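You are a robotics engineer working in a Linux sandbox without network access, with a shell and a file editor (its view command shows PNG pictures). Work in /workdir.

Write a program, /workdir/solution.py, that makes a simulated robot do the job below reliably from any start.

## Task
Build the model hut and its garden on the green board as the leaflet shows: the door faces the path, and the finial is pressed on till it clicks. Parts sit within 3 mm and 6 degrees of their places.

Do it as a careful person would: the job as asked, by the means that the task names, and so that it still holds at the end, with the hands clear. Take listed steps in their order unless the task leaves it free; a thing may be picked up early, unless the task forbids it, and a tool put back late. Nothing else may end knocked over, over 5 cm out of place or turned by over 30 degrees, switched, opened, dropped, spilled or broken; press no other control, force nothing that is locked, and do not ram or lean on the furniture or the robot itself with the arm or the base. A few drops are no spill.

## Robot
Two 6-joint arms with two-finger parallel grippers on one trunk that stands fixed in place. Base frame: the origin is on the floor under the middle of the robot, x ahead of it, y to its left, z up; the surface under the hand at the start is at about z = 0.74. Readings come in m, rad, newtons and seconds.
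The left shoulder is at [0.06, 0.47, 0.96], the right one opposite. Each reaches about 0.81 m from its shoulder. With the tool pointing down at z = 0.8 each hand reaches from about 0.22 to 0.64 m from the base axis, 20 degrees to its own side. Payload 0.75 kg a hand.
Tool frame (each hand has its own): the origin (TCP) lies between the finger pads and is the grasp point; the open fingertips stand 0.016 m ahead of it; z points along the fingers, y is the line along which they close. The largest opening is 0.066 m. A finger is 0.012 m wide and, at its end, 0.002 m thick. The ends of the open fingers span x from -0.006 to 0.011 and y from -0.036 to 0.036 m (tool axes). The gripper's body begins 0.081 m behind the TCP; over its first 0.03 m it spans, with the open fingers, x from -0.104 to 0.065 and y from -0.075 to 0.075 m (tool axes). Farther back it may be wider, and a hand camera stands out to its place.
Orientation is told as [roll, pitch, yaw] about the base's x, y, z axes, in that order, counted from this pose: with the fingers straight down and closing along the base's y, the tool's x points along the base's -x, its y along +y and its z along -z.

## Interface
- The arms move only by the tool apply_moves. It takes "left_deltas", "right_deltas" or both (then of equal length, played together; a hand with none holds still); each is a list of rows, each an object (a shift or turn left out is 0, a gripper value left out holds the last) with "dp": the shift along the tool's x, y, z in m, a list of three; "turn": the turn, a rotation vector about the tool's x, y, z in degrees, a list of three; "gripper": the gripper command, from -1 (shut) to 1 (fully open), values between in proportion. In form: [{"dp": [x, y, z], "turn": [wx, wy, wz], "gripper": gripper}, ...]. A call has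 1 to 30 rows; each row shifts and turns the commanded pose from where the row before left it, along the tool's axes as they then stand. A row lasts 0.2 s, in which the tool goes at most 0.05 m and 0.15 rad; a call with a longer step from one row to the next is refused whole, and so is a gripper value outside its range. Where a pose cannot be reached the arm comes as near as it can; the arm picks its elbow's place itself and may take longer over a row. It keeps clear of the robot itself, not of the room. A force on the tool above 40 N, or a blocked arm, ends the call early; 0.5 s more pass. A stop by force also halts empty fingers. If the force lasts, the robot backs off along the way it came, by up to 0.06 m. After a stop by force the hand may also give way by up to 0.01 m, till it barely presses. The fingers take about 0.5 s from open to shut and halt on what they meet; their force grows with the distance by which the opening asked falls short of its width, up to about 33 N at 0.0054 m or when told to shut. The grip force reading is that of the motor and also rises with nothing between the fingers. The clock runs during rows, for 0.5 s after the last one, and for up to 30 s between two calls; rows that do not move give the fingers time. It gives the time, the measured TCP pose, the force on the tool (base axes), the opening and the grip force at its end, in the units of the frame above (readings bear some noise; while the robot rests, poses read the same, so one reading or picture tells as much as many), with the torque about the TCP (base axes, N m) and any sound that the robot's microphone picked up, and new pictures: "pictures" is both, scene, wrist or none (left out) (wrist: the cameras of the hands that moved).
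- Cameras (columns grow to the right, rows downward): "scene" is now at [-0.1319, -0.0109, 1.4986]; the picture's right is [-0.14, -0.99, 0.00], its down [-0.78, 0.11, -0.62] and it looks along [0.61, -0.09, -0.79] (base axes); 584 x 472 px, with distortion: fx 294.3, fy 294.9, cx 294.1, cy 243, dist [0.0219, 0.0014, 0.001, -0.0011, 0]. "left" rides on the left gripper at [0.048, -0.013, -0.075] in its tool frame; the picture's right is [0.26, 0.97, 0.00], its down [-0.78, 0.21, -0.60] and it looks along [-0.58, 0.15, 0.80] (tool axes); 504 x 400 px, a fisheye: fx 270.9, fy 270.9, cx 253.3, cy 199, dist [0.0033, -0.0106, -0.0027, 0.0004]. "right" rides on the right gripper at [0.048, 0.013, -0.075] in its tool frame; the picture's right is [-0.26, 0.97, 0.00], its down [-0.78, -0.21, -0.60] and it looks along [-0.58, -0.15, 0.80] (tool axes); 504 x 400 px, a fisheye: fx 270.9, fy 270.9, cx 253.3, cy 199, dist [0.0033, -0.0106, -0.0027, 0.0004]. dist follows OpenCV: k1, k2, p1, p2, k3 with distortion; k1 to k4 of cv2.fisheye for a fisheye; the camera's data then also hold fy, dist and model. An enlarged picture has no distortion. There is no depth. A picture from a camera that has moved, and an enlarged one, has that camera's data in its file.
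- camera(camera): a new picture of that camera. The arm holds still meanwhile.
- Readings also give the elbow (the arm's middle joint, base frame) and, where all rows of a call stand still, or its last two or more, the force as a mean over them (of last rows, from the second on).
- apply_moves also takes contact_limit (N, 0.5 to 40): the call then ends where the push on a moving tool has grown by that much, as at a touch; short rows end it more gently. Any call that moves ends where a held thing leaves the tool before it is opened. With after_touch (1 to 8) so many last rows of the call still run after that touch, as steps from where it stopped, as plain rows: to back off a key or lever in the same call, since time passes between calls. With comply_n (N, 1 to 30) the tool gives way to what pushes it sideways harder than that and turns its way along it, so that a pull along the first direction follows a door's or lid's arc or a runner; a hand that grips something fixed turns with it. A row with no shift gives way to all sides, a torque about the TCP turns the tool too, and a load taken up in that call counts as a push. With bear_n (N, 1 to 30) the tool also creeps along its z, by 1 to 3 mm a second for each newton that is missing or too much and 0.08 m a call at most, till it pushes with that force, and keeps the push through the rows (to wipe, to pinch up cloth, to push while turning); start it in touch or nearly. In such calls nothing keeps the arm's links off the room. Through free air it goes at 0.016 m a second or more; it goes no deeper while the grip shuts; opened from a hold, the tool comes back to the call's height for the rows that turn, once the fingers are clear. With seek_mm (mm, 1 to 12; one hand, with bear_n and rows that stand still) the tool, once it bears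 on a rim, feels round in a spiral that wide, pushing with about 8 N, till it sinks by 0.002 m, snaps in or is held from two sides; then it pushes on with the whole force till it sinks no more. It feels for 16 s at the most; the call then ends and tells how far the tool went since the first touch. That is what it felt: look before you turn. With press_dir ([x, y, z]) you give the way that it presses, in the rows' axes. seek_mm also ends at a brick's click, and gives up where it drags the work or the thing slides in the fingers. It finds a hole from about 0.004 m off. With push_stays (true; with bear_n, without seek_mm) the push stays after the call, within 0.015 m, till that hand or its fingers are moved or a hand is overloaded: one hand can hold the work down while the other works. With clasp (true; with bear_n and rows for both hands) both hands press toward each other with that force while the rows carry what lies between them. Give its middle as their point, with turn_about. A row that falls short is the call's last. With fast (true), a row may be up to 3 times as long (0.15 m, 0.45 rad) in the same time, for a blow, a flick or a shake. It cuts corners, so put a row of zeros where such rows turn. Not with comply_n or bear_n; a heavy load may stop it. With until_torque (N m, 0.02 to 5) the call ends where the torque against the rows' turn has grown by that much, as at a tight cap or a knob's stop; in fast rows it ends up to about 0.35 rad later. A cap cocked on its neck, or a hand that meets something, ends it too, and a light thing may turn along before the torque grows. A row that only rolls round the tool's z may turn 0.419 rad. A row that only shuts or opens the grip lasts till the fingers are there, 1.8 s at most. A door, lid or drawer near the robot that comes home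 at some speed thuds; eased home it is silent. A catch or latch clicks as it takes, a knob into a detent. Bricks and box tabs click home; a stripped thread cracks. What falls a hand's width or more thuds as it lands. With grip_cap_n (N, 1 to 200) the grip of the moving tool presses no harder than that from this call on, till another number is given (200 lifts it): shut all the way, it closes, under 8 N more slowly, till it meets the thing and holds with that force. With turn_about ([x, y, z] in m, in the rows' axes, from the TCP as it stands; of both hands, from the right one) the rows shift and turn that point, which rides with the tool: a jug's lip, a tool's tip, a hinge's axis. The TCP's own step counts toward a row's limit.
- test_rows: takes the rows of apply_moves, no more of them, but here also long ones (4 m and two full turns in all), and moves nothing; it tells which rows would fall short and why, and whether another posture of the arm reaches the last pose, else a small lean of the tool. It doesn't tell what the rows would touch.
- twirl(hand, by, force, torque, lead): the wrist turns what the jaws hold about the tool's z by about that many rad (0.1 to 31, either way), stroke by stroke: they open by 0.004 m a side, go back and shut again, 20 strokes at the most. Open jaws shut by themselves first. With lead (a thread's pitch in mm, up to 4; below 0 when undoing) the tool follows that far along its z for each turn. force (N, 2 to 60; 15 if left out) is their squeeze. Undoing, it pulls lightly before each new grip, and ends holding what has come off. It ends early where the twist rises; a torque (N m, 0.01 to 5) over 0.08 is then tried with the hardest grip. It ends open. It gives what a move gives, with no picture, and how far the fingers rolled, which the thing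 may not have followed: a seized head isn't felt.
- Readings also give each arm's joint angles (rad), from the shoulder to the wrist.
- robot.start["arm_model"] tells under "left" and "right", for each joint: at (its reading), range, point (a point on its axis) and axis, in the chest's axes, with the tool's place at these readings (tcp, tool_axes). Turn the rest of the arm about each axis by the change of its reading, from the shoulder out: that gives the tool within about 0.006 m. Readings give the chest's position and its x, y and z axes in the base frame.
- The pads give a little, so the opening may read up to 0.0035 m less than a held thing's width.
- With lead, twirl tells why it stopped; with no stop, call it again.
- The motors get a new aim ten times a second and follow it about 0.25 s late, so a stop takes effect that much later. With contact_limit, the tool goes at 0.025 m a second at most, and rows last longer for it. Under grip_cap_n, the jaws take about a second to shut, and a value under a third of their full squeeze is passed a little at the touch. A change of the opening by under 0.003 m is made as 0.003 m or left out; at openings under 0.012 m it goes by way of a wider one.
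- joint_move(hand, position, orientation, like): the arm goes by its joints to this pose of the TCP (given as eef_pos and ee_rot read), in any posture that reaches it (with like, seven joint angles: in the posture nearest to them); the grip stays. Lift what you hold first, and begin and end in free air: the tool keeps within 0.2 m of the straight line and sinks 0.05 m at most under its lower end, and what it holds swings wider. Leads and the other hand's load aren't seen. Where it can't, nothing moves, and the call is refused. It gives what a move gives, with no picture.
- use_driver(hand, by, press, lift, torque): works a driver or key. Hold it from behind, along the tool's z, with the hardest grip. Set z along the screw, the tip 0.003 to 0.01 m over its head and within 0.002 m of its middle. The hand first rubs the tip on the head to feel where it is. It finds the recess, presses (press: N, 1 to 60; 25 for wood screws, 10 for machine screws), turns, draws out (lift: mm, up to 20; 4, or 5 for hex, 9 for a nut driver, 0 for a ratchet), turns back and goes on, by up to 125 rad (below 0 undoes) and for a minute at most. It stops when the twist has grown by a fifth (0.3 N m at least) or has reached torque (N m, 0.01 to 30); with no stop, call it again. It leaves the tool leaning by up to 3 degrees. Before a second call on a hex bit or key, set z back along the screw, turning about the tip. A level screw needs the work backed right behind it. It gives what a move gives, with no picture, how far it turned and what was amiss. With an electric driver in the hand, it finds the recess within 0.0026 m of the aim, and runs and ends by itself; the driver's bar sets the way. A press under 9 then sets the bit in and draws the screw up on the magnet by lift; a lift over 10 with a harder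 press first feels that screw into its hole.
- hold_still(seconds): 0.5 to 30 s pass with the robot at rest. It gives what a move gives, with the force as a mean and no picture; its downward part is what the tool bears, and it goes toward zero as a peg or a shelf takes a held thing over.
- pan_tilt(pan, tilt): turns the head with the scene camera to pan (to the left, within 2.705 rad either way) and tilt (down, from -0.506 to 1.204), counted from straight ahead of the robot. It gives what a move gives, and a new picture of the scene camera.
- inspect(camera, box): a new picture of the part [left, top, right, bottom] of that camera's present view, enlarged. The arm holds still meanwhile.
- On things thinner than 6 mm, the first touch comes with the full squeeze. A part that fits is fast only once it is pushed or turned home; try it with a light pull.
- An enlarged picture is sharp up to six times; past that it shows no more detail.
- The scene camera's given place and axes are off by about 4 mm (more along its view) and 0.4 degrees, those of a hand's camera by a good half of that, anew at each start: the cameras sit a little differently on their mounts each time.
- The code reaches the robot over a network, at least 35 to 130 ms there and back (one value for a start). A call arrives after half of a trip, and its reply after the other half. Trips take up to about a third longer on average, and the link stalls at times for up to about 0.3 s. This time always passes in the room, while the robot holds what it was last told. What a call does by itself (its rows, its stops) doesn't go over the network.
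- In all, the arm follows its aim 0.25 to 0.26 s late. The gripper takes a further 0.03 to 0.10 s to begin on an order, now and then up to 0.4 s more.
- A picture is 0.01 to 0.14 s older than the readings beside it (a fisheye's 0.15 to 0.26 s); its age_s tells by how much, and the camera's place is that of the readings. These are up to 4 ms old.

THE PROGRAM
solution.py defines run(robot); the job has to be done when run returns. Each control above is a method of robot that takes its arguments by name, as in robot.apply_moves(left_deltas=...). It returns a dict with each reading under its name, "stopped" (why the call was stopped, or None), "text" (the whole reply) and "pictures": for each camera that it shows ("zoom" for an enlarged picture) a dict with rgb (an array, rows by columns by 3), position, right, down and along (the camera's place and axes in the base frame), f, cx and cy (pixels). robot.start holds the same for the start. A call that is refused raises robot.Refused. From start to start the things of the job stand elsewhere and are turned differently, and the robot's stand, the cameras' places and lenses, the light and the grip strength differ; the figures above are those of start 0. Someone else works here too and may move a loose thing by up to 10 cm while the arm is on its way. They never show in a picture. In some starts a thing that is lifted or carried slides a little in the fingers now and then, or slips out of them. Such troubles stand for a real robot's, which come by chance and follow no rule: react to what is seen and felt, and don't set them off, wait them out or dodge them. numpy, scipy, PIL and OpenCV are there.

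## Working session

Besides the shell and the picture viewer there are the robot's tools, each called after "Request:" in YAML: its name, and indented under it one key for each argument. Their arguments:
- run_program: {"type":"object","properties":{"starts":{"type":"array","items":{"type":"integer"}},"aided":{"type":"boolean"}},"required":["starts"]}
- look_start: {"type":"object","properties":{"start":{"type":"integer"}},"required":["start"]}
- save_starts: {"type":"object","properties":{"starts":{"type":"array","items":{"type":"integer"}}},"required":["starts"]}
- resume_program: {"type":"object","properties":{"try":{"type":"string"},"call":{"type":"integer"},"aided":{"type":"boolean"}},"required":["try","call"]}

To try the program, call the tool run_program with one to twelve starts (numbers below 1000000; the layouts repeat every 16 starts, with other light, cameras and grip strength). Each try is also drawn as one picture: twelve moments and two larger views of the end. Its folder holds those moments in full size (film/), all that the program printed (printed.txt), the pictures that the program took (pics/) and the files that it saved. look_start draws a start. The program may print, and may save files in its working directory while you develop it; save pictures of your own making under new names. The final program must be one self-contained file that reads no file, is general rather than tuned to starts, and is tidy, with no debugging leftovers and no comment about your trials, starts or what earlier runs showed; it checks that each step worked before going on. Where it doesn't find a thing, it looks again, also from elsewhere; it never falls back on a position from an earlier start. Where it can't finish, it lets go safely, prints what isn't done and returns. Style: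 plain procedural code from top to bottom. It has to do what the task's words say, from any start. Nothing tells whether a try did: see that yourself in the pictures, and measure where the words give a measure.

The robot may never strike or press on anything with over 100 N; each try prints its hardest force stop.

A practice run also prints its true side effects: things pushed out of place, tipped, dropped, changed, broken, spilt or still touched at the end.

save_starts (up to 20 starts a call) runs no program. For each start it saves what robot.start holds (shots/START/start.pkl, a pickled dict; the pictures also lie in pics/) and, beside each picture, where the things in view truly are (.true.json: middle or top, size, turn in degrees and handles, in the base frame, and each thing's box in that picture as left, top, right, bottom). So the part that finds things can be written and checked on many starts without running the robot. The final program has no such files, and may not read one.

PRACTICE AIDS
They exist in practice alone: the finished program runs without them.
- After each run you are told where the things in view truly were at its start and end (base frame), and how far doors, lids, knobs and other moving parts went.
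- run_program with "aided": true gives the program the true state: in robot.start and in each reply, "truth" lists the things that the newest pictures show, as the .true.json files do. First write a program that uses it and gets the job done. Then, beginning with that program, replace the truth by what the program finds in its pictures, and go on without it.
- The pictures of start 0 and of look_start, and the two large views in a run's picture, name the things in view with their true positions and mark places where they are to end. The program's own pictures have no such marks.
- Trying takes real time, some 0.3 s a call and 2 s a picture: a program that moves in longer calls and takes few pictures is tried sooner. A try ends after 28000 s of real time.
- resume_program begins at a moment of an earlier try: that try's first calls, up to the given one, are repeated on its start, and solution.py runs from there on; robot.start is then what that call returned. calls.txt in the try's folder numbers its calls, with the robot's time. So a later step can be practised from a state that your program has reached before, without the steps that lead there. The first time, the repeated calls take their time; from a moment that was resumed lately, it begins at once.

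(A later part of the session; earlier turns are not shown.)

```bash
cd /workdir && cat src/d_see.py
```

```text
# ---------------------------------------------------------------- cameras

def given_pose(picture):
    axes = np.array([picture['right'], picture['down'], picture['along']], float).T
    u, _, v = np.linalg.svd(axes)
    return pose(picture['position'], u @ v)


def make_view(picture, camera):
    rgb = np.asarray(picture['rgb'], np.float32)
    return {'camera': camera, 'rgb': rgb, 'log': np.log(cv2.GaussianBlur(rgb, (0, 0), 0.7) + 10),
            'focal': np.array([picture['f'], picture.get('fy', picture['f'])]),
            'centre': np.array([picture['cx'], picture['cy']]), 'lens': picture.get('model'),
            'dist': picture.get('dist'), 'size': np.array(rgb.shape[1::-1]), 'hidden': np.zeros(rgb.shape[:2], np.uint8),
            'blurred': {}}


def bend(view, x, y, z):
    """Camera coordinates to the picture plane, with the lens's distortion."""
    k = view['dist']
    if view['lens'] == 'fisheye':
        r = np.hypot(x, y) + 1e-12
        a = np.arctan2(r, z)
        b = np.minimum(a, 1.3) ** 2
        scale = a * (1 + b * (k[0] + b * (k[1] + b * (k[2] + b * k[3])))) / r
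        return np.stack([x * scale, y * scale], -1)
    z = np.maximum(z, 1e-3)
    x, y = x / z, y / z
    if view['lens'] == 'radial':
        b = x * x + y * y
        scale = 1 + b * (k[0] + b * (k[1] + b * k[4]))
        x, y = (x * scale + 2 * k[2] * x * y + k[3] * (b + 2 * x * x),
                y * scale + k[2] * (b + 2 * y * y) + 2 * k[3] * x * y)
    return np.stack([x, y], -1)


def pixels(view, points):
    local = carry(inverse(placed(view['camera'])), points)
    return bend(view, local[..., 0], local[..., 1], local[..., 2]) * view['focal'] + view['centre']


def rays(view, spots):
    want = (np.asarray(spots, float) - view['centre']) / view['focal']
    flat = want.copy()
    for _ in range(1 if view['lens'] is None else 5):
        if view['lens'] == 'fisheye':
            a = length(flat)[..., None] + 1e-12
            local = np.concatenate([flat * np.sin(a) / a, np.cos(a)], -1)
        else:
            local = np.concatenate([flat, np.ones_like(flat[..., :1])], -1)
        flat = flat + want - bend(view, local[..., 0], local[..., 1], local[..., 2])
    return unit(local) @ placed(view['camera'])[:3, :3].T


def on_level(view, spots, z):
    eye, way = placed(view['camera'])[:3, 3], rays(view, spots)
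    return eye + way * ((z - eye[2]) / way[..., 2])[..., None]


def sample(image, spots):
    spots = np.asarray(spots, np.float32)
    if spots.size == 0:
        return np.zeros(spots.shape[:-1] + image.shape[2:])
    grid = spots.reshape(len(spots), -1, 2)
    found = [cv2.remap(image, grid[k:k + 30000], None, cv2.INTER_LINEAR, borderMode=cv2.BORDER_REPLICATE)
             for k in range(0, len(grid), 30000)]
    return np.concatenate(found).reshape(spots.shape[:-1] + image.shape[2:])


def in_sight(view, spots, margin=3):
    inside = np.all((spots > margin) & (spots < view['size'] - 1 - margin), -1)
    return inside & (sample(view['hidden'], spots) == 0)


def hide(view, points, grow):
    """Masks the outline of these points, grown by so many pixels."""
    local = carry(inverse(placed(view['camera'])), points)
    points = points[local[:, 2] > 0.3 * length(local)]
    if len(points) > 2:
        outline = cv2.convexHull(np.clip(pixels(view, points), -4000, 4000).astype(np.int32))
        cv2.fillConvexPoly(view['hidden'], outline, 1)
        cv2.polylines(view['hidden'], [outline], True, 1, int(np.clip(2 * grow, 1, 200)))


def hide_arms(world, view):
    eye = placed(view['camera'])[:3, 3]
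    along = np.linspace(0, 1, 8)[:, None, None]
    for arm in world['arms']:
        own = rides_on(view['camera'], arm)
        T = placed(arm['hand'])
        unsure = np.sqrt(world['cover'][arm['slot'], arm['slot']].trace()) * 0.1 + 1.5 * MM
        for piece, at in hand_pieces(arm, arm['opening']):
            for solid in piece['solids'][:1 if own and piece is arm['palm'] else None]:
                ends = solid['edges'][:, :2]
                points = carry(T @ at, (ends[:, 0] * along + ends[:, 1] * (1 - along)).reshape(-1, 3))
                near = max(length(points - eye).mean(), 0.06)
                hide(view, points, 2 + view['focal'][0] * (0.8 * MM if own else unsure) / near)
        if not own:
            _, joints, _ = chain(arm, arm['q'] + arm['offsets'])
            for a, b in ((joints[1], joints[2]), (joints[2], joints[3]), (joints[3], joints[3] + 0.03 * T[:3, 2])):
                points = np.linspace(a, b, 8)
                hide(view, points, view['focal'][0] * 0.055 / length(points - eye).min())
    if view['lens'] == 'fisheye':
        view['hidden'] |= cv2.dilate((view['rgb'].max(2) < 4).astype(np.uint8), np.ones((9, 9)))


def take(world, camera, point=None, radius=None):
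    """A new picture of a camera; with a point, an enlarged one of what lies within a radius of it."""
    if point is None:
        picture = world['robot'].camera(camera=camera['name'])['pictures'][camera['name']]
    else:
        whole = camera['whole']
        half = radius * whole['focal'][0] / length(point - placed(camera)[:3, 3])
        half = np.clip(half, whole['size'][0] / 13, whole['size'][1] / 2 - 2)
        spot = np.clip(pixels(whole, point), half, whole['size'] - 1 - half)
        frame = [int(round(edge)) for edge in (*(spot - half), *(spot + half))]
        picture = world['robot'].inspect(camera=camera['name'], box=frame)['pictures']['zoom']
    given = camera['given']
    if camera['parent'] is not None:
        arm = camera['parent']['parent']
        note(world, arm, shifted(arm['read'], picture['position'] - (arm['read'] @ given)[:3, 3]))
        given = arm['read'] @ given
    view = make_view(picture, body('lens', T=inverse(given) @ given_pose(picture), parent=camera))
    hide_arms(world, view)
    return view


# ---------------------------------------------------------------- what a camera should see

def cast(things, eye, ways):
    """For each ray: the distance to the first solid, its stuff and its normal there."""
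    far = np.full(len(ways), 9.0)
    stuff = np.zeros(len(ways), int)
    normal = np.tile(UP, (len(ways), 1))
    for thing in things:
        T = placed(thing)
        start, local = carry(inverse(T), eye), ways @ T[:3, :3]
        for solid in thing['solids']:
            to = solid['middle'] - start
            along = local @ to
            near = np.flatnonzero((to @ to - along ** 2 < solid['reach'] ** 2) & (along > -solid['reach']))
            if len(near) == 0:
                continue
            way = local[near] + 1e-12
            t, hit, face = cast_hull(solid, start, way) if 'planes' in solid else cast_cone(solid, start, way)
            hit &= (t > 0) & (t < far[near])
            far[near[hit]] = t[hit]
            stuff[near[hit]] = STUFFS.index(solid['stuff'])
            normal[near[hit]] = face[hit] @ T[:3, :3].T
    return far, stuff, normal


def cast_hull(solid, start, way):
    planes = solid['planes']
    rate = way @ planes[:, :3].T
    t = -(planes[:, :3] @ start + planes[:, 3]) / rate
    entering = np.where(rate < 0, t, -9.0)
    first = entering.max(1)
    return first, first < np.where(rate >= 0, t, 9.0).min(1), planes[entering.argmax(1), :3]


def cast_cone(solid, start, way):
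    x, y, r0, z0, r1, z1 = solid['cone']
    slope = (r1 - r0) / (z1 - z0)
    off, r = start[:2] - (x, y), r0 + slope * (start[2] - z0)
    ends = np.sort((np.array([z0, z1]) - start[2]) / way[:, 2:], 1)
    a = (way[:, :2] ** 2).sum(1) - (slope * way[:, 2]) ** 2
    b = way[:, :2] @ off - slope * way[:, 2] * r
    c = off @ off - r * r
    cap = a * ends[:, 0] ** 2 + 2 * b * ends[:, 0] + c <= 0
    root = b * b - a * c
    t = np.where(cap, ends[:, 0], (-b - np.sqrt(np.abs(root))) / a)
    side = unit(np.column_stack([unit(off + t[:, None] * way[:, :2]), np.full(len(t), -slope)]))
    return t, cap | ((root >= 0) & (t >= ends[:, 0]) & (t <= ends[:, 1])), np.where(cap[:, None], -np.sign(way[:, 2:]) * UP, side)


def edge_points(solid, eye, spacing):
    """Points on a solid's edges and outline: rows of (point, tangent, one normal, the other normal)."""
    rows = [np.zeros((0, 4, 3))]
    lines = list(solid.get('edges', []))
    if 'cone' in solid:
        x, y, r0, z0, r1, z1 = solid['cone']
        for r, z, one, other in solid['rings']:
            count = int(np.clip(2 * np.pi * r / spacing, 12, 120))
            a = (np.arange(count) + 0.5) * 2 * np.pi / count
            out = np.column_stack([np.cos(a), np.sin(a), 0 * a])
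            rows.append(np.stack([out * r + (x, y, z), np.cross(UP, out), out * one[0] + UP * one[1],
                                  out * other[0] + UP * other[1]], 1))
        off = eye[:2] - (x, y)
        graze = (r0 + (r1 - r0) / (z1 - z0) * (eye[2] - z0)) / (length(off) + 1e-9)
        if abs(graze) < 1 and not solid['flat']:
            for a in np.arctan2(off[1], off[0]) + np.arccos(graze) * np.array([-1, 1]):
                out = np.array([np.cos(a), np.sin(a), 0])
                lines.append([out * r0 + (x, y, z0), out * r1 + (x, y, z1), -out, out])
    for a, b, one, other in lines:
        count = int(np.clip(np.round(length(b - a) / spacing), 0, 40))
        part = np.empty((count, 4, 3))
        part[:, 0] = a + np.outer((np.arange(count) + 0.5) / max(count, 1), b - a)
        part[:, 1:] = unit(b - a), one, other
        rows.append(part)
    return np.concatenate(rows)


TONE = np.array([[0.577, 0.577, 0.577], [1.77, -1.77, 0.0], [1.02, 1.02, -2.04]])
TONES = np.log(np.array([COLOURS[name] for name in STUFFS]) + 10.0) @ TONE.T
SIDE_TONE = np.array([-0.8, 0.2, 0.35])


def in_frame(view, things):
    """The things that may show in a view."""
    ways = rays(view, view['size'] * np.array([(0.5, 0.5), (0, 0), (0, 1), (1, 0), (1, 1)]))
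    wide = np.arccos((ways[1:] @ ways[0]).min())
    middles = [middle_of(thing) - placed(view['camera'])[:3, 3] for thing in things]
    return [thing for thing, middle in zip(things, middles)
            if np.arccos(0.9999 * unit(middle) @ ways[0]) < wide + np.arcsin(min(1.0, thing['reach'] / length(middle))) + 0.03]


def expected_edges(view, things, others=(), spacing=7.0):
    """The edges of the things that this view should show, with the change of colour across each."""
    eye = placed(view['camera'])[:3, 3]
    local, owner, own, flat = [np.zeros((0, 4, 3))], [], [], []
    for index, thing in enumerate(things):
        from_eye = carry(inverse(placed(thing)), eye)
        for solid in thing['solids']:
            gap = spacing * max(length(solid['middle'] - from_eye), 0.05) / view['focal'][0]
            rows = edge_points(solid, from_eye, min(gap, 0.6 * solid['reach']))
            local.append(rows)
            owner += [index] * len(rows)
            own += [STUFFS.index(solid['stuff'])] * len(rows)
            flat += [solid['flat']] * len(rows)
    local, owner, own, flat = np.concatenate(local), np.array(owner, int), np.array(own, int), np.array(flat, bool)
    poses = np.array([placed(thing) for thing in things]).reshape(-1, 4, 4)[owner]
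    turned_rows = np.einsum('nij,nkj->nki', poses[:, :3, :3], local)
    points = turned_rows[:, 0] + poses[:, :3, 3]
    facing = np.einsum('nki,ni->nk', turned_rows[:, 2:], unit(eye - points))
    crease = (facing.min(1) > 0) & ~flat
    sharp = (turned_rows[:, 2] * turned_rows[:, 3]).sum(1) < 0.85
    spots = pixels(view, points)
    run = pixels(view, points + 1e-4 * turned_rows[:, 1]) - spots
    keep = (facing.max(1) > 0) & (sharp | ~crease) & in_sight(view, spots)
    shown = length(run) * length(points - eye) / (1e-4 * view['focal'][0])
    keep = np.flatnonzero(keep & (shown > 0.15) & (1.3 * shown > np.arange(len(run)) * 0.618 % 1))
    across = unit(run[keep])[:, ::-1] * (1, -1)
    probes = spots[keep, None] + across[:, None] * np.array([-2.6, -0.8, 0, 0.8, 2.6])[:, None]
    far, stuff, normal = cast(list(things) + list(others), eye, rays(view, probes).reshape(-1, 3))
    far, stuff, normal = far.reshape(-1, 5), stuff.reshape(-1, 5), normal.reshape(-1, 5, 3)
    good = (far[:, 2] > length(points[keep] - eye) - 0.7 * MM) & (stuff[:, 0] == stuff[:, 1]) & (stuff[:, 3] == stuff[:, 4])
    good &= (stuff[:, 1] == own[keep]) | (stuff[:, 3] == own[keep])
    coloured = stuff[:, 1] != stuff[:, 3]
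    plain = ((normal[:, 0] * normal[:, 1]).sum(1) > 0.9) & ((normal[:, 3] * normal[:, 4]).sum(1) > 0.9)
    good &= np.where(coloured, ~crease[keep], plain & ((normal[:, 1] * normal[:, 3]).sum(1) < 0.85))
    tones = TONES[stuff] + SIDE_TONE * (1 - np.maximum(normal[..., 2:], 0))
    change = tones[:, 4] - tones[:, 0]
    keep = keep[good]
    return {'view': view, 'things': list(things), 'owner': owner[keep], 'local': local[keep, 0], 'across': across[good],
            'change': change[good], 'coloured': coloured[good],
            'grain': np.hypot(1.0, 0.45 * MM * view['focal'][0] / length(points[keep] - eye))}


# ---------------------------------------------------------------- fitting the belief to the pictures

def edge_places(edges):
    poses = np.array([placed(thing) for thing in edges['things']]).reshape(-1, 4, 4)[edges['owner']]
    return np.einsum('nij,nj->ni', poses[:, :3, :3], edges['local']) + poses[:, :3, 3]


def edge_motion(world, edges, spread):
    """Where the edge points lie in the picture, and how each column of the spread moves them."""
    view, points = edges['view'], edge_places(edges)
    spots = pixels(view, points)
    slope = np.stack([pixels(view, points + 1e-5 * axis) - spots for axis in np.eye(3)], -1) / 1e-5
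    slope = np.concatenate([slope, np.cross(points[:, None], slope)], -1)
    motion = np.zeros((len(points), 2, spread.shape[1]))
    own = sway(world, view['camera'])
    for index, thing in enumerate(edges['things']):
        mine = edges['owner'] == index
        motion[mine] = slope[mine] @ ((sway(world, thing) - own) @ spread)
    return spots, motion


def likeness(found, change):
    """From 0 to 1: how well the change of colour found across an edge suits the one expected, shade allowed for."""
    change = change + np.clip(found - change, (-0.5, 0, 0), (0.5, 0, 0))
    strength = length(found) + 1e-6
    suit = np.maximum((found * unit(change)).sum(-1) / strength, 0)
    return suit ** 3 * (1 - np.exp(-(strength / (0.3 * length(change) + 0.07)) ** 2))


def match(edges, spots, reach, any_edge):
    """Seeks each edge across its expected place; gives the offsets in pixels and how sure each is.
    An edge that doesn't show the expected colours counts only with the weight any_edge."""
    view, across = edges['view'], edges['across']
    reach = np.ceil(reach * np.median(edges['grain']))
    steps = np.arange(-reach - 2, reach + 2.01, 0.5)
    line = spots[:, None] + across[:, None] * steps[:, None]
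    side = across[:, None, ::-1] * (1.5, -1.5)
    logs = (sample(view['log'], line - side) + sample(view['log'], line) + sample(view['log'], line + side)) / 3
    tones, bright = logs @ TONE.T, np.exp(logs)
    found = (tones[:, 6:] - tones[:, :-6])[:, 1:-1]
    like = np.maximum(likeness(found, edges['change'][:, None]) * edges['coloured'][:, None],
                      any_edge * (1 - np.exp(-(length(found) / 0.2) ** 2)))
    sharp = length(bright[:, 4:-2] - bright[:, 2:-4])
    peak = (sharp[:, 1:-1] >= sharp[:, :-2]) & (sharp[:, 1:-1] > sharp[:, 2:]) & in_sight(view, line[:, 4:-4])
    steep = np.sqrt(sharp[:, 1:-1] / (sharp[:, 1:-1].max(1, keepdims=True) + 1e-6))
    best = (like * peak * steep * np.exp(-0.7 * (steps[4:-4] / reach) ** 2)).argmax(1)
    n = np.arange(len(best))
    a, b, c = sharp[n, best], sharp[n, best + 1], sharp[n, best + 2]
    return steps[4:-4][best] + np.clip(0.25 * (a - c) / (a - 2 * b + c - 1e-9), -0.25, 0.25), (like * peak)[n, best]


def agreement(view, spots, across, change, width):
    """From 0 to 1 for each spot: how well a blurred picture shows the expected change of colour there."""
    width = round(width, 1)
    if width not in view['blurred']:
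        view['blurred'][width] = (cv2.GaussianBlur(view['log'], (0, 0), 0.5 * width) @ TONE.T).astype(np.float32)
    found = sample(view['blurred'][width], spots + across * width) - sample(view['blurred'][width], spots - across * width)
    suit = np.clip((found * change).sum(-1) / (0.8 * length(change) ** 2 + 0.05), 0, 1) * likeness(found, change)
    return np.where(in_sight(view, spots), suit, 0.15)


def search(world, groups, spread, tries=400):
    """Random search, coarse to fine, for the step that lays the colour edges best on the pictures."""
    random = np.random.default_rng(1)
    sets, rows = [], [np.zeros((0, spread.shape[1]))]
    for edges in groups:
        spots, motion = edge_motion(world, edges, spread)
        unsure = length(np.einsum('ni,nij->nj', edges['across'], motion)) > 1.2 * edges['grain']
        pick = random.permutation(np.flatnonzero(edges['coloured'] & unsure))[:200]
        if len(pick) > 5:
            sets.append((edges, pick, spots[pick], motion[pick]))
            rows.append(motion[pick].reshape(2 * len(pick), -1) / np.sqrt(len(pick)))
    _, sizes, ways = np.linalg.svd(np.concatenate(rows), full_matrices=False)
    ways = ways[sizes > 0.6][:9]
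    if len(ways) == 0:
        return np.zeros(spread.shape[1])
    middle, scatter = np.zeros(len(ways)), 1.2 * np.eye(len(ways))
    for level in range(6):
        noise = random.standard_normal((tries * (4 if level == 0 else 1), len(ways)))
        noise[0] = 0
        guesses = middle + noise @ scatter.T
        score = -0.2 * (guesses ** 2).sum(1)
        for edges, pick, spots, motion in sets:
            across, motion = edges['across'][pick], motion @ ways.T
            width = np.clip(0.4 * np.median(length(np.einsum('ni,nij->nj', across, motion @ scatter))), 1.5, 8.0)
            at = spots + (guesses @ motion.reshape(-1, len(ways)).T).reshape(len(guesses), -1, 2)
            score += agreement(edges['view'], at, across, edges['change'][pick], width).sum(1)
        best = guesses[np.argsort(-score)[:tries // 16]]
        middle = 0.5 * (best[0] + best.mean(0))
        scatter = np.linalg.cholesky(np.atleast_2d(np.cov(best.T)) + 0.08 * scatter @ scatter.T)
    return middle @ ways


def all_edges(world, views, things, spacing):
    groups = [expected_edges(view, in_frame(view, things), in_frame(view, without(known(world), *things)), spacing)
              for view in views]
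    return [edges for edges in groups if len(edges['owner'])]


def known(world):
    return [thing for thing in world['things'] if thing['found']]


def fit(world, views, things, needed=(), least=0.5):
    """Moves the estimates till the edges of the things lie on the pictures, and notes for each thing
    how many of its colour edges were in sight and what share was found. Keeps the result only if the needed show."""
    homes = snapshot(world)
    values, ways = np.linalg.eigh(world['cover'])
    spread = ways * np.sqrt(np.maximum(values, 0))
    guess = search(world, all_edges(world, views, things, 11.0), spread)
    for stage, reach in enumerate((4.0, 2.5, 1.7, 1.3)):
        nudge(world, homes, spread @ guess)
        if stage % 2 == 0:
            groups = all_edges(world, views, things, 7.0)
        rows, misses, trust = [np.zeros((0, len(spread)))], [np.zeros(0)], [np.zeros(0)]
        for edges in groups:
            spots, motion = edge_motion(world, edges, spread)
            edges['miss'], edges['like'] = match(edges, spots, reach, 0.3 * (stage > 1))
            rows.append(np.einsum('ni,nij->nj', edges['across'] / edges['grain'][:, None], motion))
            misses.append(edges['miss'] / edges['grain'])
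            trust.append(edges['like'])
        rows, misses, trust = np.concatenate(rows), np.concatenate(misses), np.concatenate(trust)
        step = np.zeros(len(spread))
        for scale in reach * np.array([0.7, 0.5, 0.35, 0.3]):
            weight = 0.6 * trust / (1 + ((misses - rows @ step) / scale) ** 2) ** 1.5
            normal = rows.T @ (rows * weight[:, None]) + np.eye(len(spread))
            step = np.linalg.solve(normal, rows.T @ (weight * misses) - guess)
        guess = guess + step
    for thing in world['things']:
        hits = [np.zeros(0)] + [(np.minimum(edges['like'] / 0.45, 1) * (np.abs(edges['miss']) < 0.9 * edges['grain']))[
            edges['coloured'] & (edges['owner'] == index)] for edges in groups
            for index, other in enumerate(edges['things']) if rides_on(other, thing)]
        hits = np.concatenate(hits)
        thing['count'], thing['share'] = len(hits), hits.sum() / max(len(hits), 1)
    good = all(thing['count'] >= 8 and thing['share'] >= least for thing in needed)
    nudge(world, homes, spread @ guess * good)
    if good:
        world['cover'] = spread @ np.linalg.solve(normal, spread.T)
    return good
```

```bash
cd /workdir && cat src/e_find.py src/g_plan.py
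```

```text
# ---------------------------------------------------------------- finding things

RESTING = doubt((0.2, 0.2, 0.1), (0.05, 0.05, 0.1))
WORK_MIDDLE = np.array([0.45, 0.0, TABLE_Z])


def add_thing(world, name, form, parent=None, T=None, spread=RESTING):
    thing = track(world, body(name, form, T, parent), spread)
    thing.update(found=False, share=0.0, count=0)
    world['things'].append(thing)
    return thing


def make_world(robot):
    world = {'robot': robot, 'cover': np.zeros((0, 0)), 'tracked': [], 'things': [], 'sounds': ''}
    world['arms'] = [make_arm(world, side, robot.start) for side in SIDES]
    world['head'] = track(world, body('scene'), doubt((3, 3, 6), 0.4))
    world['board'] = add_thing(world, 'board', shape(board_solids(), block(260, 200, LAWN)))
    world['leaflet'] = add_thing(world, 'leaflet', shape(leaflet_solids()))
    world['trays'] = [add_thing(world, 'rack', tray_shape(rack_solids())), add_thing(world, 'tray', tray_shape(stand_solids()))]
    world['parts'] = [add_thing(world, name, SHAPES[name], tray, pose(np.array([x, y, TRAY_FLOOR]) * MM), doubt((0.6, 0.6, 0.1), 0.3))
                      for tray, packed in zip(world['trays'], (RACK, TRAY)) for name, x, y in packed]
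    return world


def family(world, thing):
    return [other for other in world['things'] if rides_on(other, thing)]


def set_found(world, thing, found):
    for other in family(world, thing):
        other['found'] = found


def turns_of(thing, z):
    """The ways in which a thing may stand on a surface at height z."""
    period = SYMMETRY.get(thing['name'], 2 * np.pi)
    count = max(1, int(np.ceil(period * min(thing['reach'], 0.1) / 0.013)))
    return [pose((0, 0, z), rot_z(period * k / count)) for k in range(count)]


def scan(world, view, thing, stances, centre, radius):
    """Slides a thing over a disc of the table in each stance; gives its likeliest poses, the best first."""
    pixel = length(centre - placed(view['camera'])[:3, 3]) / view['focal'][0]
    step = max(1.8 * pixel, min(thing['reach'], 0.15) / 14)
    grid = np.mgrid[-radius:radius:step, -radius:radius:step, 0:1].reshape(3, -1).T
    grid = grid[length(grid) < radius] + centre * (1, 1, 0)
    grid = grid[np.all(np.abs(pixels(view, grid + centre * UP) / view['size'] - 0.5) < 0.5, -1)]
    seen_at = on_level(view, view['centre'], TABLE_Z) * (1, 1, 0)
    clear = {**view, 'hidden': 0 * view['hidden']}
    guesses = []
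    for stance in stances:
        thing['parent'], thing['T'] = None, shifted(stance, seen_at)
        edges = expected_edges(clear, family(world, thing), spacing=4.0)
        order = np.random.default_rng(1).permutation(np.flatnonzero(edges['coloured']))
        points, places = edge_places(edges) - seen_at, grid
        for count, finer in ((24, 3), (120, 1)):
            pick = order[:count]
            if len(pick) < 6 or len(places) == 0:
                break
            spots = pixels(view, places[:, None] + points[pick])
            width = max(1.5, step / pixel * finer / 3)
            score = agreement(view, spots, edges['across'][pick], edges['change'][pick], width).mean(1)
            best = np.argsort(-score)[:40]
            if finer == 1:
                guesses += [(score[k], shifted(stance, places[k])) for k in best]
            places = (places[best, None] + np.mgrid[-1:2, -1:2, 0:1].reshape(3, -1).T * step / finer).reshape(-1, 3)
    poses, others = [], without(known(world), *family(world, thing))
    for _, T in sorted(guesses, key=lambda guess: -guess[0])[:400]:
        new = all(length((T - other)[:3, 3]) > 3 * step or length(vector_of(T[:3, :3].T @ other[:3, :3])) > 0.6 for other in poses)
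        if new and len(poses) < 4 and all(gap_between(thing, other, inverse(placed(other)) @ T, 0) > -8 * MM for other in others):
            poses.append(T)
    return poses


def scene_view(world, thing, extra=0.02):
    return take(world, world['head'], middle_of(thing), thing['reach'] + extra)


def find(world, views, thing, stances, centre, radius, least=0.55):
    """Seeks a thing in pictures of the scene camera, and confirms it in an enlarged one."""
    set_found(world, thing, False)
    guesses = [scan(world, view, thing, stances, centre, radius) for view in views]
    for T in [poses[rank] for rank in range(4) for poses in guesses if rank < len(poses)]:
        put(world, thing, None, T, doubt((4, 4, 0.2), (0.05, 0.05, 3)))
        if fit(world, [scene_view(world, thing)], known(world) + family(world, thing), [thing], least):
            set_found(world, thing, True)
            return True
    return False


def aim_head(world, pan, tilt):
    picture = world['robot'].pan_tilt(pan=pan, tilt=tilt)['pictures']['scene']
    head = world['head']
    put(world, head, None, given_pose(picture), doubt((3, 3, 6), 0.4))
    head.update(given=given_pose(picture), whole=make_view(picture, head))


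def survey(world):
    """Finds the board, the leaflet and all parts with the scene camera."""
    aim_head(world, 0.0, 0.9)
    view = take(world, world['head'], WORK_MIDDLE, 0.62)
    for thing in [world['board']] + world['trays']:
        find(world, [view], thing, turns_of(thing, TABLE_Z), WORK_MIDDLE, 0.65)
    facing = [pose((0, 0, TABLE_Z), rot_z(a * DEG)) for a in range(-120, -59, 4)]
    find(world, [view], world['leaflet'], facing, WORK_MIDDLE + (0.25, 0, 0), 0.35, 0.2)


# ---------------------------------------------------------------- choosing a grip

# For each kind of part: the heading of the line along which the fingers close, the width there,
# the height at which the fingers cross the part's axis, and the lowest height that they reach.
GRIPS = {'post': [(90, 20, 66, 53)], 'plain wall': [(90, 6, 63, 55.5)],
         'door wall': [(90, 6, 63, 55.5), (270, 6, 63, 55.5)], 'window wall': [(90, 6, 63, 55.5), (270, 6, 63, 55.5)],
         'fence': [(90, 6, 31, 20), (0, 52, 31, 20)], 'barrel': [(0, 26, 32, 20)], 'finial': [(0, 24, 8.5, 3)],
         'large roof': [(0, 28, 36, 29.8)], 'medium roof': [(0, 28, 28, 22)], 'small roof': [(0, 14, 34, 28)],
         'trunk': [(0, 16, 45, 33)], 'wide crown': [(0, 56, 12, 4)], 'small crown': [(0, 40, 10, 3)]}
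HOVER = 0.035


def grips_of(name):
    """The poses of a hand that holds such a part, in the part's frame, with the width held and a cost."""
    for across, width, cross, low in GRIPS[name]:
        for tilt in np.radians(np.arange(-60, 61, 6)):
            beyond = min((cross + 2 * abs(np.sin(tilt)) - low - 5 * abs(np.sin(tilt))) / np.cos(tilt), 16.0)
            turn = pointing((across - 90) * DEG, tilt, 0)
            middle = UP * (low + 5 * abs(np.sin(tilt)) + beyond * np.cos(tilt))
            yield pose((middle + turn[:, 2] * (beyond - FINGERTIP)) * MM, turn), width, ((tilt - 0.15) / 0.7) ** 2


def alike(name, T):
    """All poses in which a part looks the same as at T."""
    period = SYMMETRY.get(name, 2 * np.pi) or np.pi / 12
    return [T @ pose(turn=rot_z(a)) for a in np.arange(0, 2 * np.pi - 0.01, period)]


def opening_for(width):
    return min(width + 16, FULL_OPENING)


def reach_cost(arm, T, rise):
    room = min(leeway(arm, T), leeway(arm, shifted(T, UP * rise)) + 0.02)
    return np.inf if room < 0.04 else (0.06 / room) ** 2 + 0.15 * joints_for(arm, T)[3] ** 2


def room_cost(world, arm, part, at, T, opening, fixed):
    """What it costs that the hand at T comes near other things, or hides the part at its pose from the scene camera."""
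    palm, *fingers = hand_pieces(arm, opening)
    poses = [shifted(T, UP * rise) for rise in (0, 0.015, 0.035)]
    gap = min(clearance([palm], poses, fixed + [(part, inverse(at))], 0.03) - 0.008, clearance(fingers, poses, fixed, 0.012))
    if gap < 0.002:
        return np.inf
    eye = placed(world['head'])[:3, 3]
    points = carry(at, part['skin'][::1 + len(part['skin']) // 40])
    far = cast([body('piece', piece, T @ offset) for piece, offset in [palm] + fingers], eye, unit(points - eye))[0]
    return (0.003 / gap) ** 2 + 0.8 * np.mean(far < length(points - eye))


def best_end(world, arm, part, options, grip, opening, fixed, bound=np.inf):
    """The cheapest of a part's poses [(cost of reach, pose), ...] for a hand that holds it so."""
    best = bound, None
    for cost, at in options:
        if cost < best[0]:
            cost += room_cost(world, arm, part, at, at @ grip, opening, fixed)
            best = (cost, at) if cost < best[0] else best
    return best if best[1] is not None else (np.inf, None)


def ranked(arm, name, T, grip, rise):
    return sorted([(reach_cost(arm, at @ grip, rise), at) for at in alike(name, T)], key=lambda option: option[0])


def plan(world, part, start, goal, depth, bound=np.inf):
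    """The best way to take a part from one pose to another: (cost, arm, the hand's pose in the part's frame, width)."""
    drafts = []
    fixed = [(thing, inverse(placed(thing))) for thing in without(known(world), part)]
    for arm in world['arms']:
        for grip, width, cost in grips_of(part['name']):
            goals = ranked(arm, part['name'], goal, grip, depth + 0.02)
            if goals[0][0] < np.inf:
                starts = ranked(arm, part['name'], start, grip, HOVER)
                drafts.append((cost + starts[0][0] + goals[0][0], cost, arm, grip, width, starts, goals))
    best = bound, None, None, None
    for least, cost, arm, grip, width, starts, goals in sorted(drafts, key=lambda draft: draft[0]):
        if least < best[0]:
            cost += best_end(world, arm, part, goals, grip, opening_for(width), fixed, best[0] - cost - starts[0][0])[0]
            if cost < np.inf:
                first, at = best_end(world, arm, part, starts, grip, opening_for(width), fixed, best[0] - cost)
                best = best if at is None else (cost + first, arm, inverse(start) @ at @ grip, width)
    return best


def free_spots(world, part):
    """Where a part can stand free, on the lawn or on the table between the trays: (what it stands on, its pose there).
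    The spots that both arms reach best come first."""
    board = world['board']
    holes = skin_of([solid for solid in board['solids'] if solid['stuff'] == 'hole'])[:, :2]
    foot = part['skin'][part['skin'][:, 2] < part['skin'][:, 2].min() + 1.5 * MM] * (1, 1, 0)
    foot = np.concatenate([foot, foot / 2]) * min(1.0, 0.035 / length(foot).max())
    front = min(carry(placed(tray), tray['skin'])[:, 0].min() for tray in world['trays'])
    period = SYMMETRY.get(part['name'], 2 * np.pi)
    spots = []
    for x, y in np.mgrid[front:0.6:0.012, -0.15:0.15:0.012].reshape(2, -1).T:
        for turn in np.arange(0, period - 0.01, np.pi / 6) if period else [0.0]:
            T = pose((x, y, TABLE_Z), rot_z(turn))
            sole = carry(inverse(placed(board)) @ T, foot)[:, :2]
            if np.all(np.abs(sole) < (0.126, 0.096)):
                if 'roof' in part['name'] or length(sole[:, None] - holes).min() > 6 * MM:
                    spots.append((board, shifted(T, UP * LAWN * MM)))
            elif x > front + part['reach'] and np.any(np.abs(sole.mean(0)) > (0.13, 0.1)):
                if all(np.any(np.abs(carry(inverse(placed(tray)), T[:3, 3])[:2]) > TRAY_HALF * MM) for tray in world['trays']):
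                    spots.append((None, T))
    for base, T in sorted(spots, key=lambda spot: max(length(spot[1][:3, 3] - arm['shoulder']) for arm in world['arms'])):
        others = [(thing, inverse(placed(thing))) for thing in without(known(world), part, base)]
        if clearance([(part, np.eye(4))], [shifted(T, UP * 0.016)], others, 0.015) > 0.012:
            yield base, T


def plan_via(world, part, goal, depth, bound):
    """A spot where one hand leaves a part for the other: what it stands on, its pose, and the plan to bring it there."""
    best, tried = (bound, None, None, None), []
    for base, T in free_spots(world, part):
        if all(length((T - other)[:2, 3]) > 0.035 or abs(wrapped(heading(T) - heading(other))) > 0.4 for other in tried):
            tried.append(T)
            second = plan(world, part, T, goal, depth, best[0] - 0.3)
            first = plan(world, part, placed(part), T, 0.0, best[0] - second[0]) if second[1] else second
            if first[1] is not None:
                best = first[0] + second[0], base, T, first
            if len(tried) >= (12 if best[2] is not None else 30):
                break
    return best[1:]


def make_steps(world):
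    """The leaflet's steps in their order: a kind of part, what it is set on, its pose there and how deep it goes in."""
    x, y = HUT
    steps = [('post', 'board', (a, b, 10), 0, 10) for a, b in POST_HOLES]
    steps += [('door wall', 'board', (x, y - 38, LAWN), 0, 70), ('window wall', 'board', (x + 38, y, LAWN), 90, 70),
              ('window wall', 'board', (x - 38, y, LAWN), -90, 70), ('plain wall', 'board', (x, y + 38, LAWN), 180, 70),
              ('large roof', 'board', (x, y, 82), 0, 8), ('medium roof', 'large roof', (0, 0, 28), 0, 14),
              ('small roof', 'medium roof', (0, 0, 20), 0, 14), ('finial', 'small roof', (0, 0, 26), 0, 12),
              ('trunk', 'board', (*TREE_HOLE, 10), 0, 10), ('wide crown', 'trunk', (0, 0, 55), 0, 40),
              ('small crown', 'trunk', (0, 0, 79), 0, 16)]
    steps += [('fence', 'board', (a, b, 10), 0, 10) for a, b in FENCE_SLOTS] + [('barrel', 'board', (*BARREL_HOLE, 10), 0, 10)]
    named = {thing['name']: thing for thing in world['things']}
    steps = [{'name': name, 'base': named[base], 'T': pose(np.array(place) * MM, rot_z(turn * DEG)), 'depth': depth * MM,
              'part': None, 'guides': [], 'view': max(0.75 * SHAPES[name]['reach'] + 0.015, 0.035)}
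             for name, base, place, turn, depth in steps]
    for step in steps[4:9]:
        step['guides'] = [post for post in steps[:4] if length((post['T'] - step['T'])[:2, 3]) < 60 * MM]
    return steps


def seat_of(step):
    return placed(step['base']) @ step['T']
```

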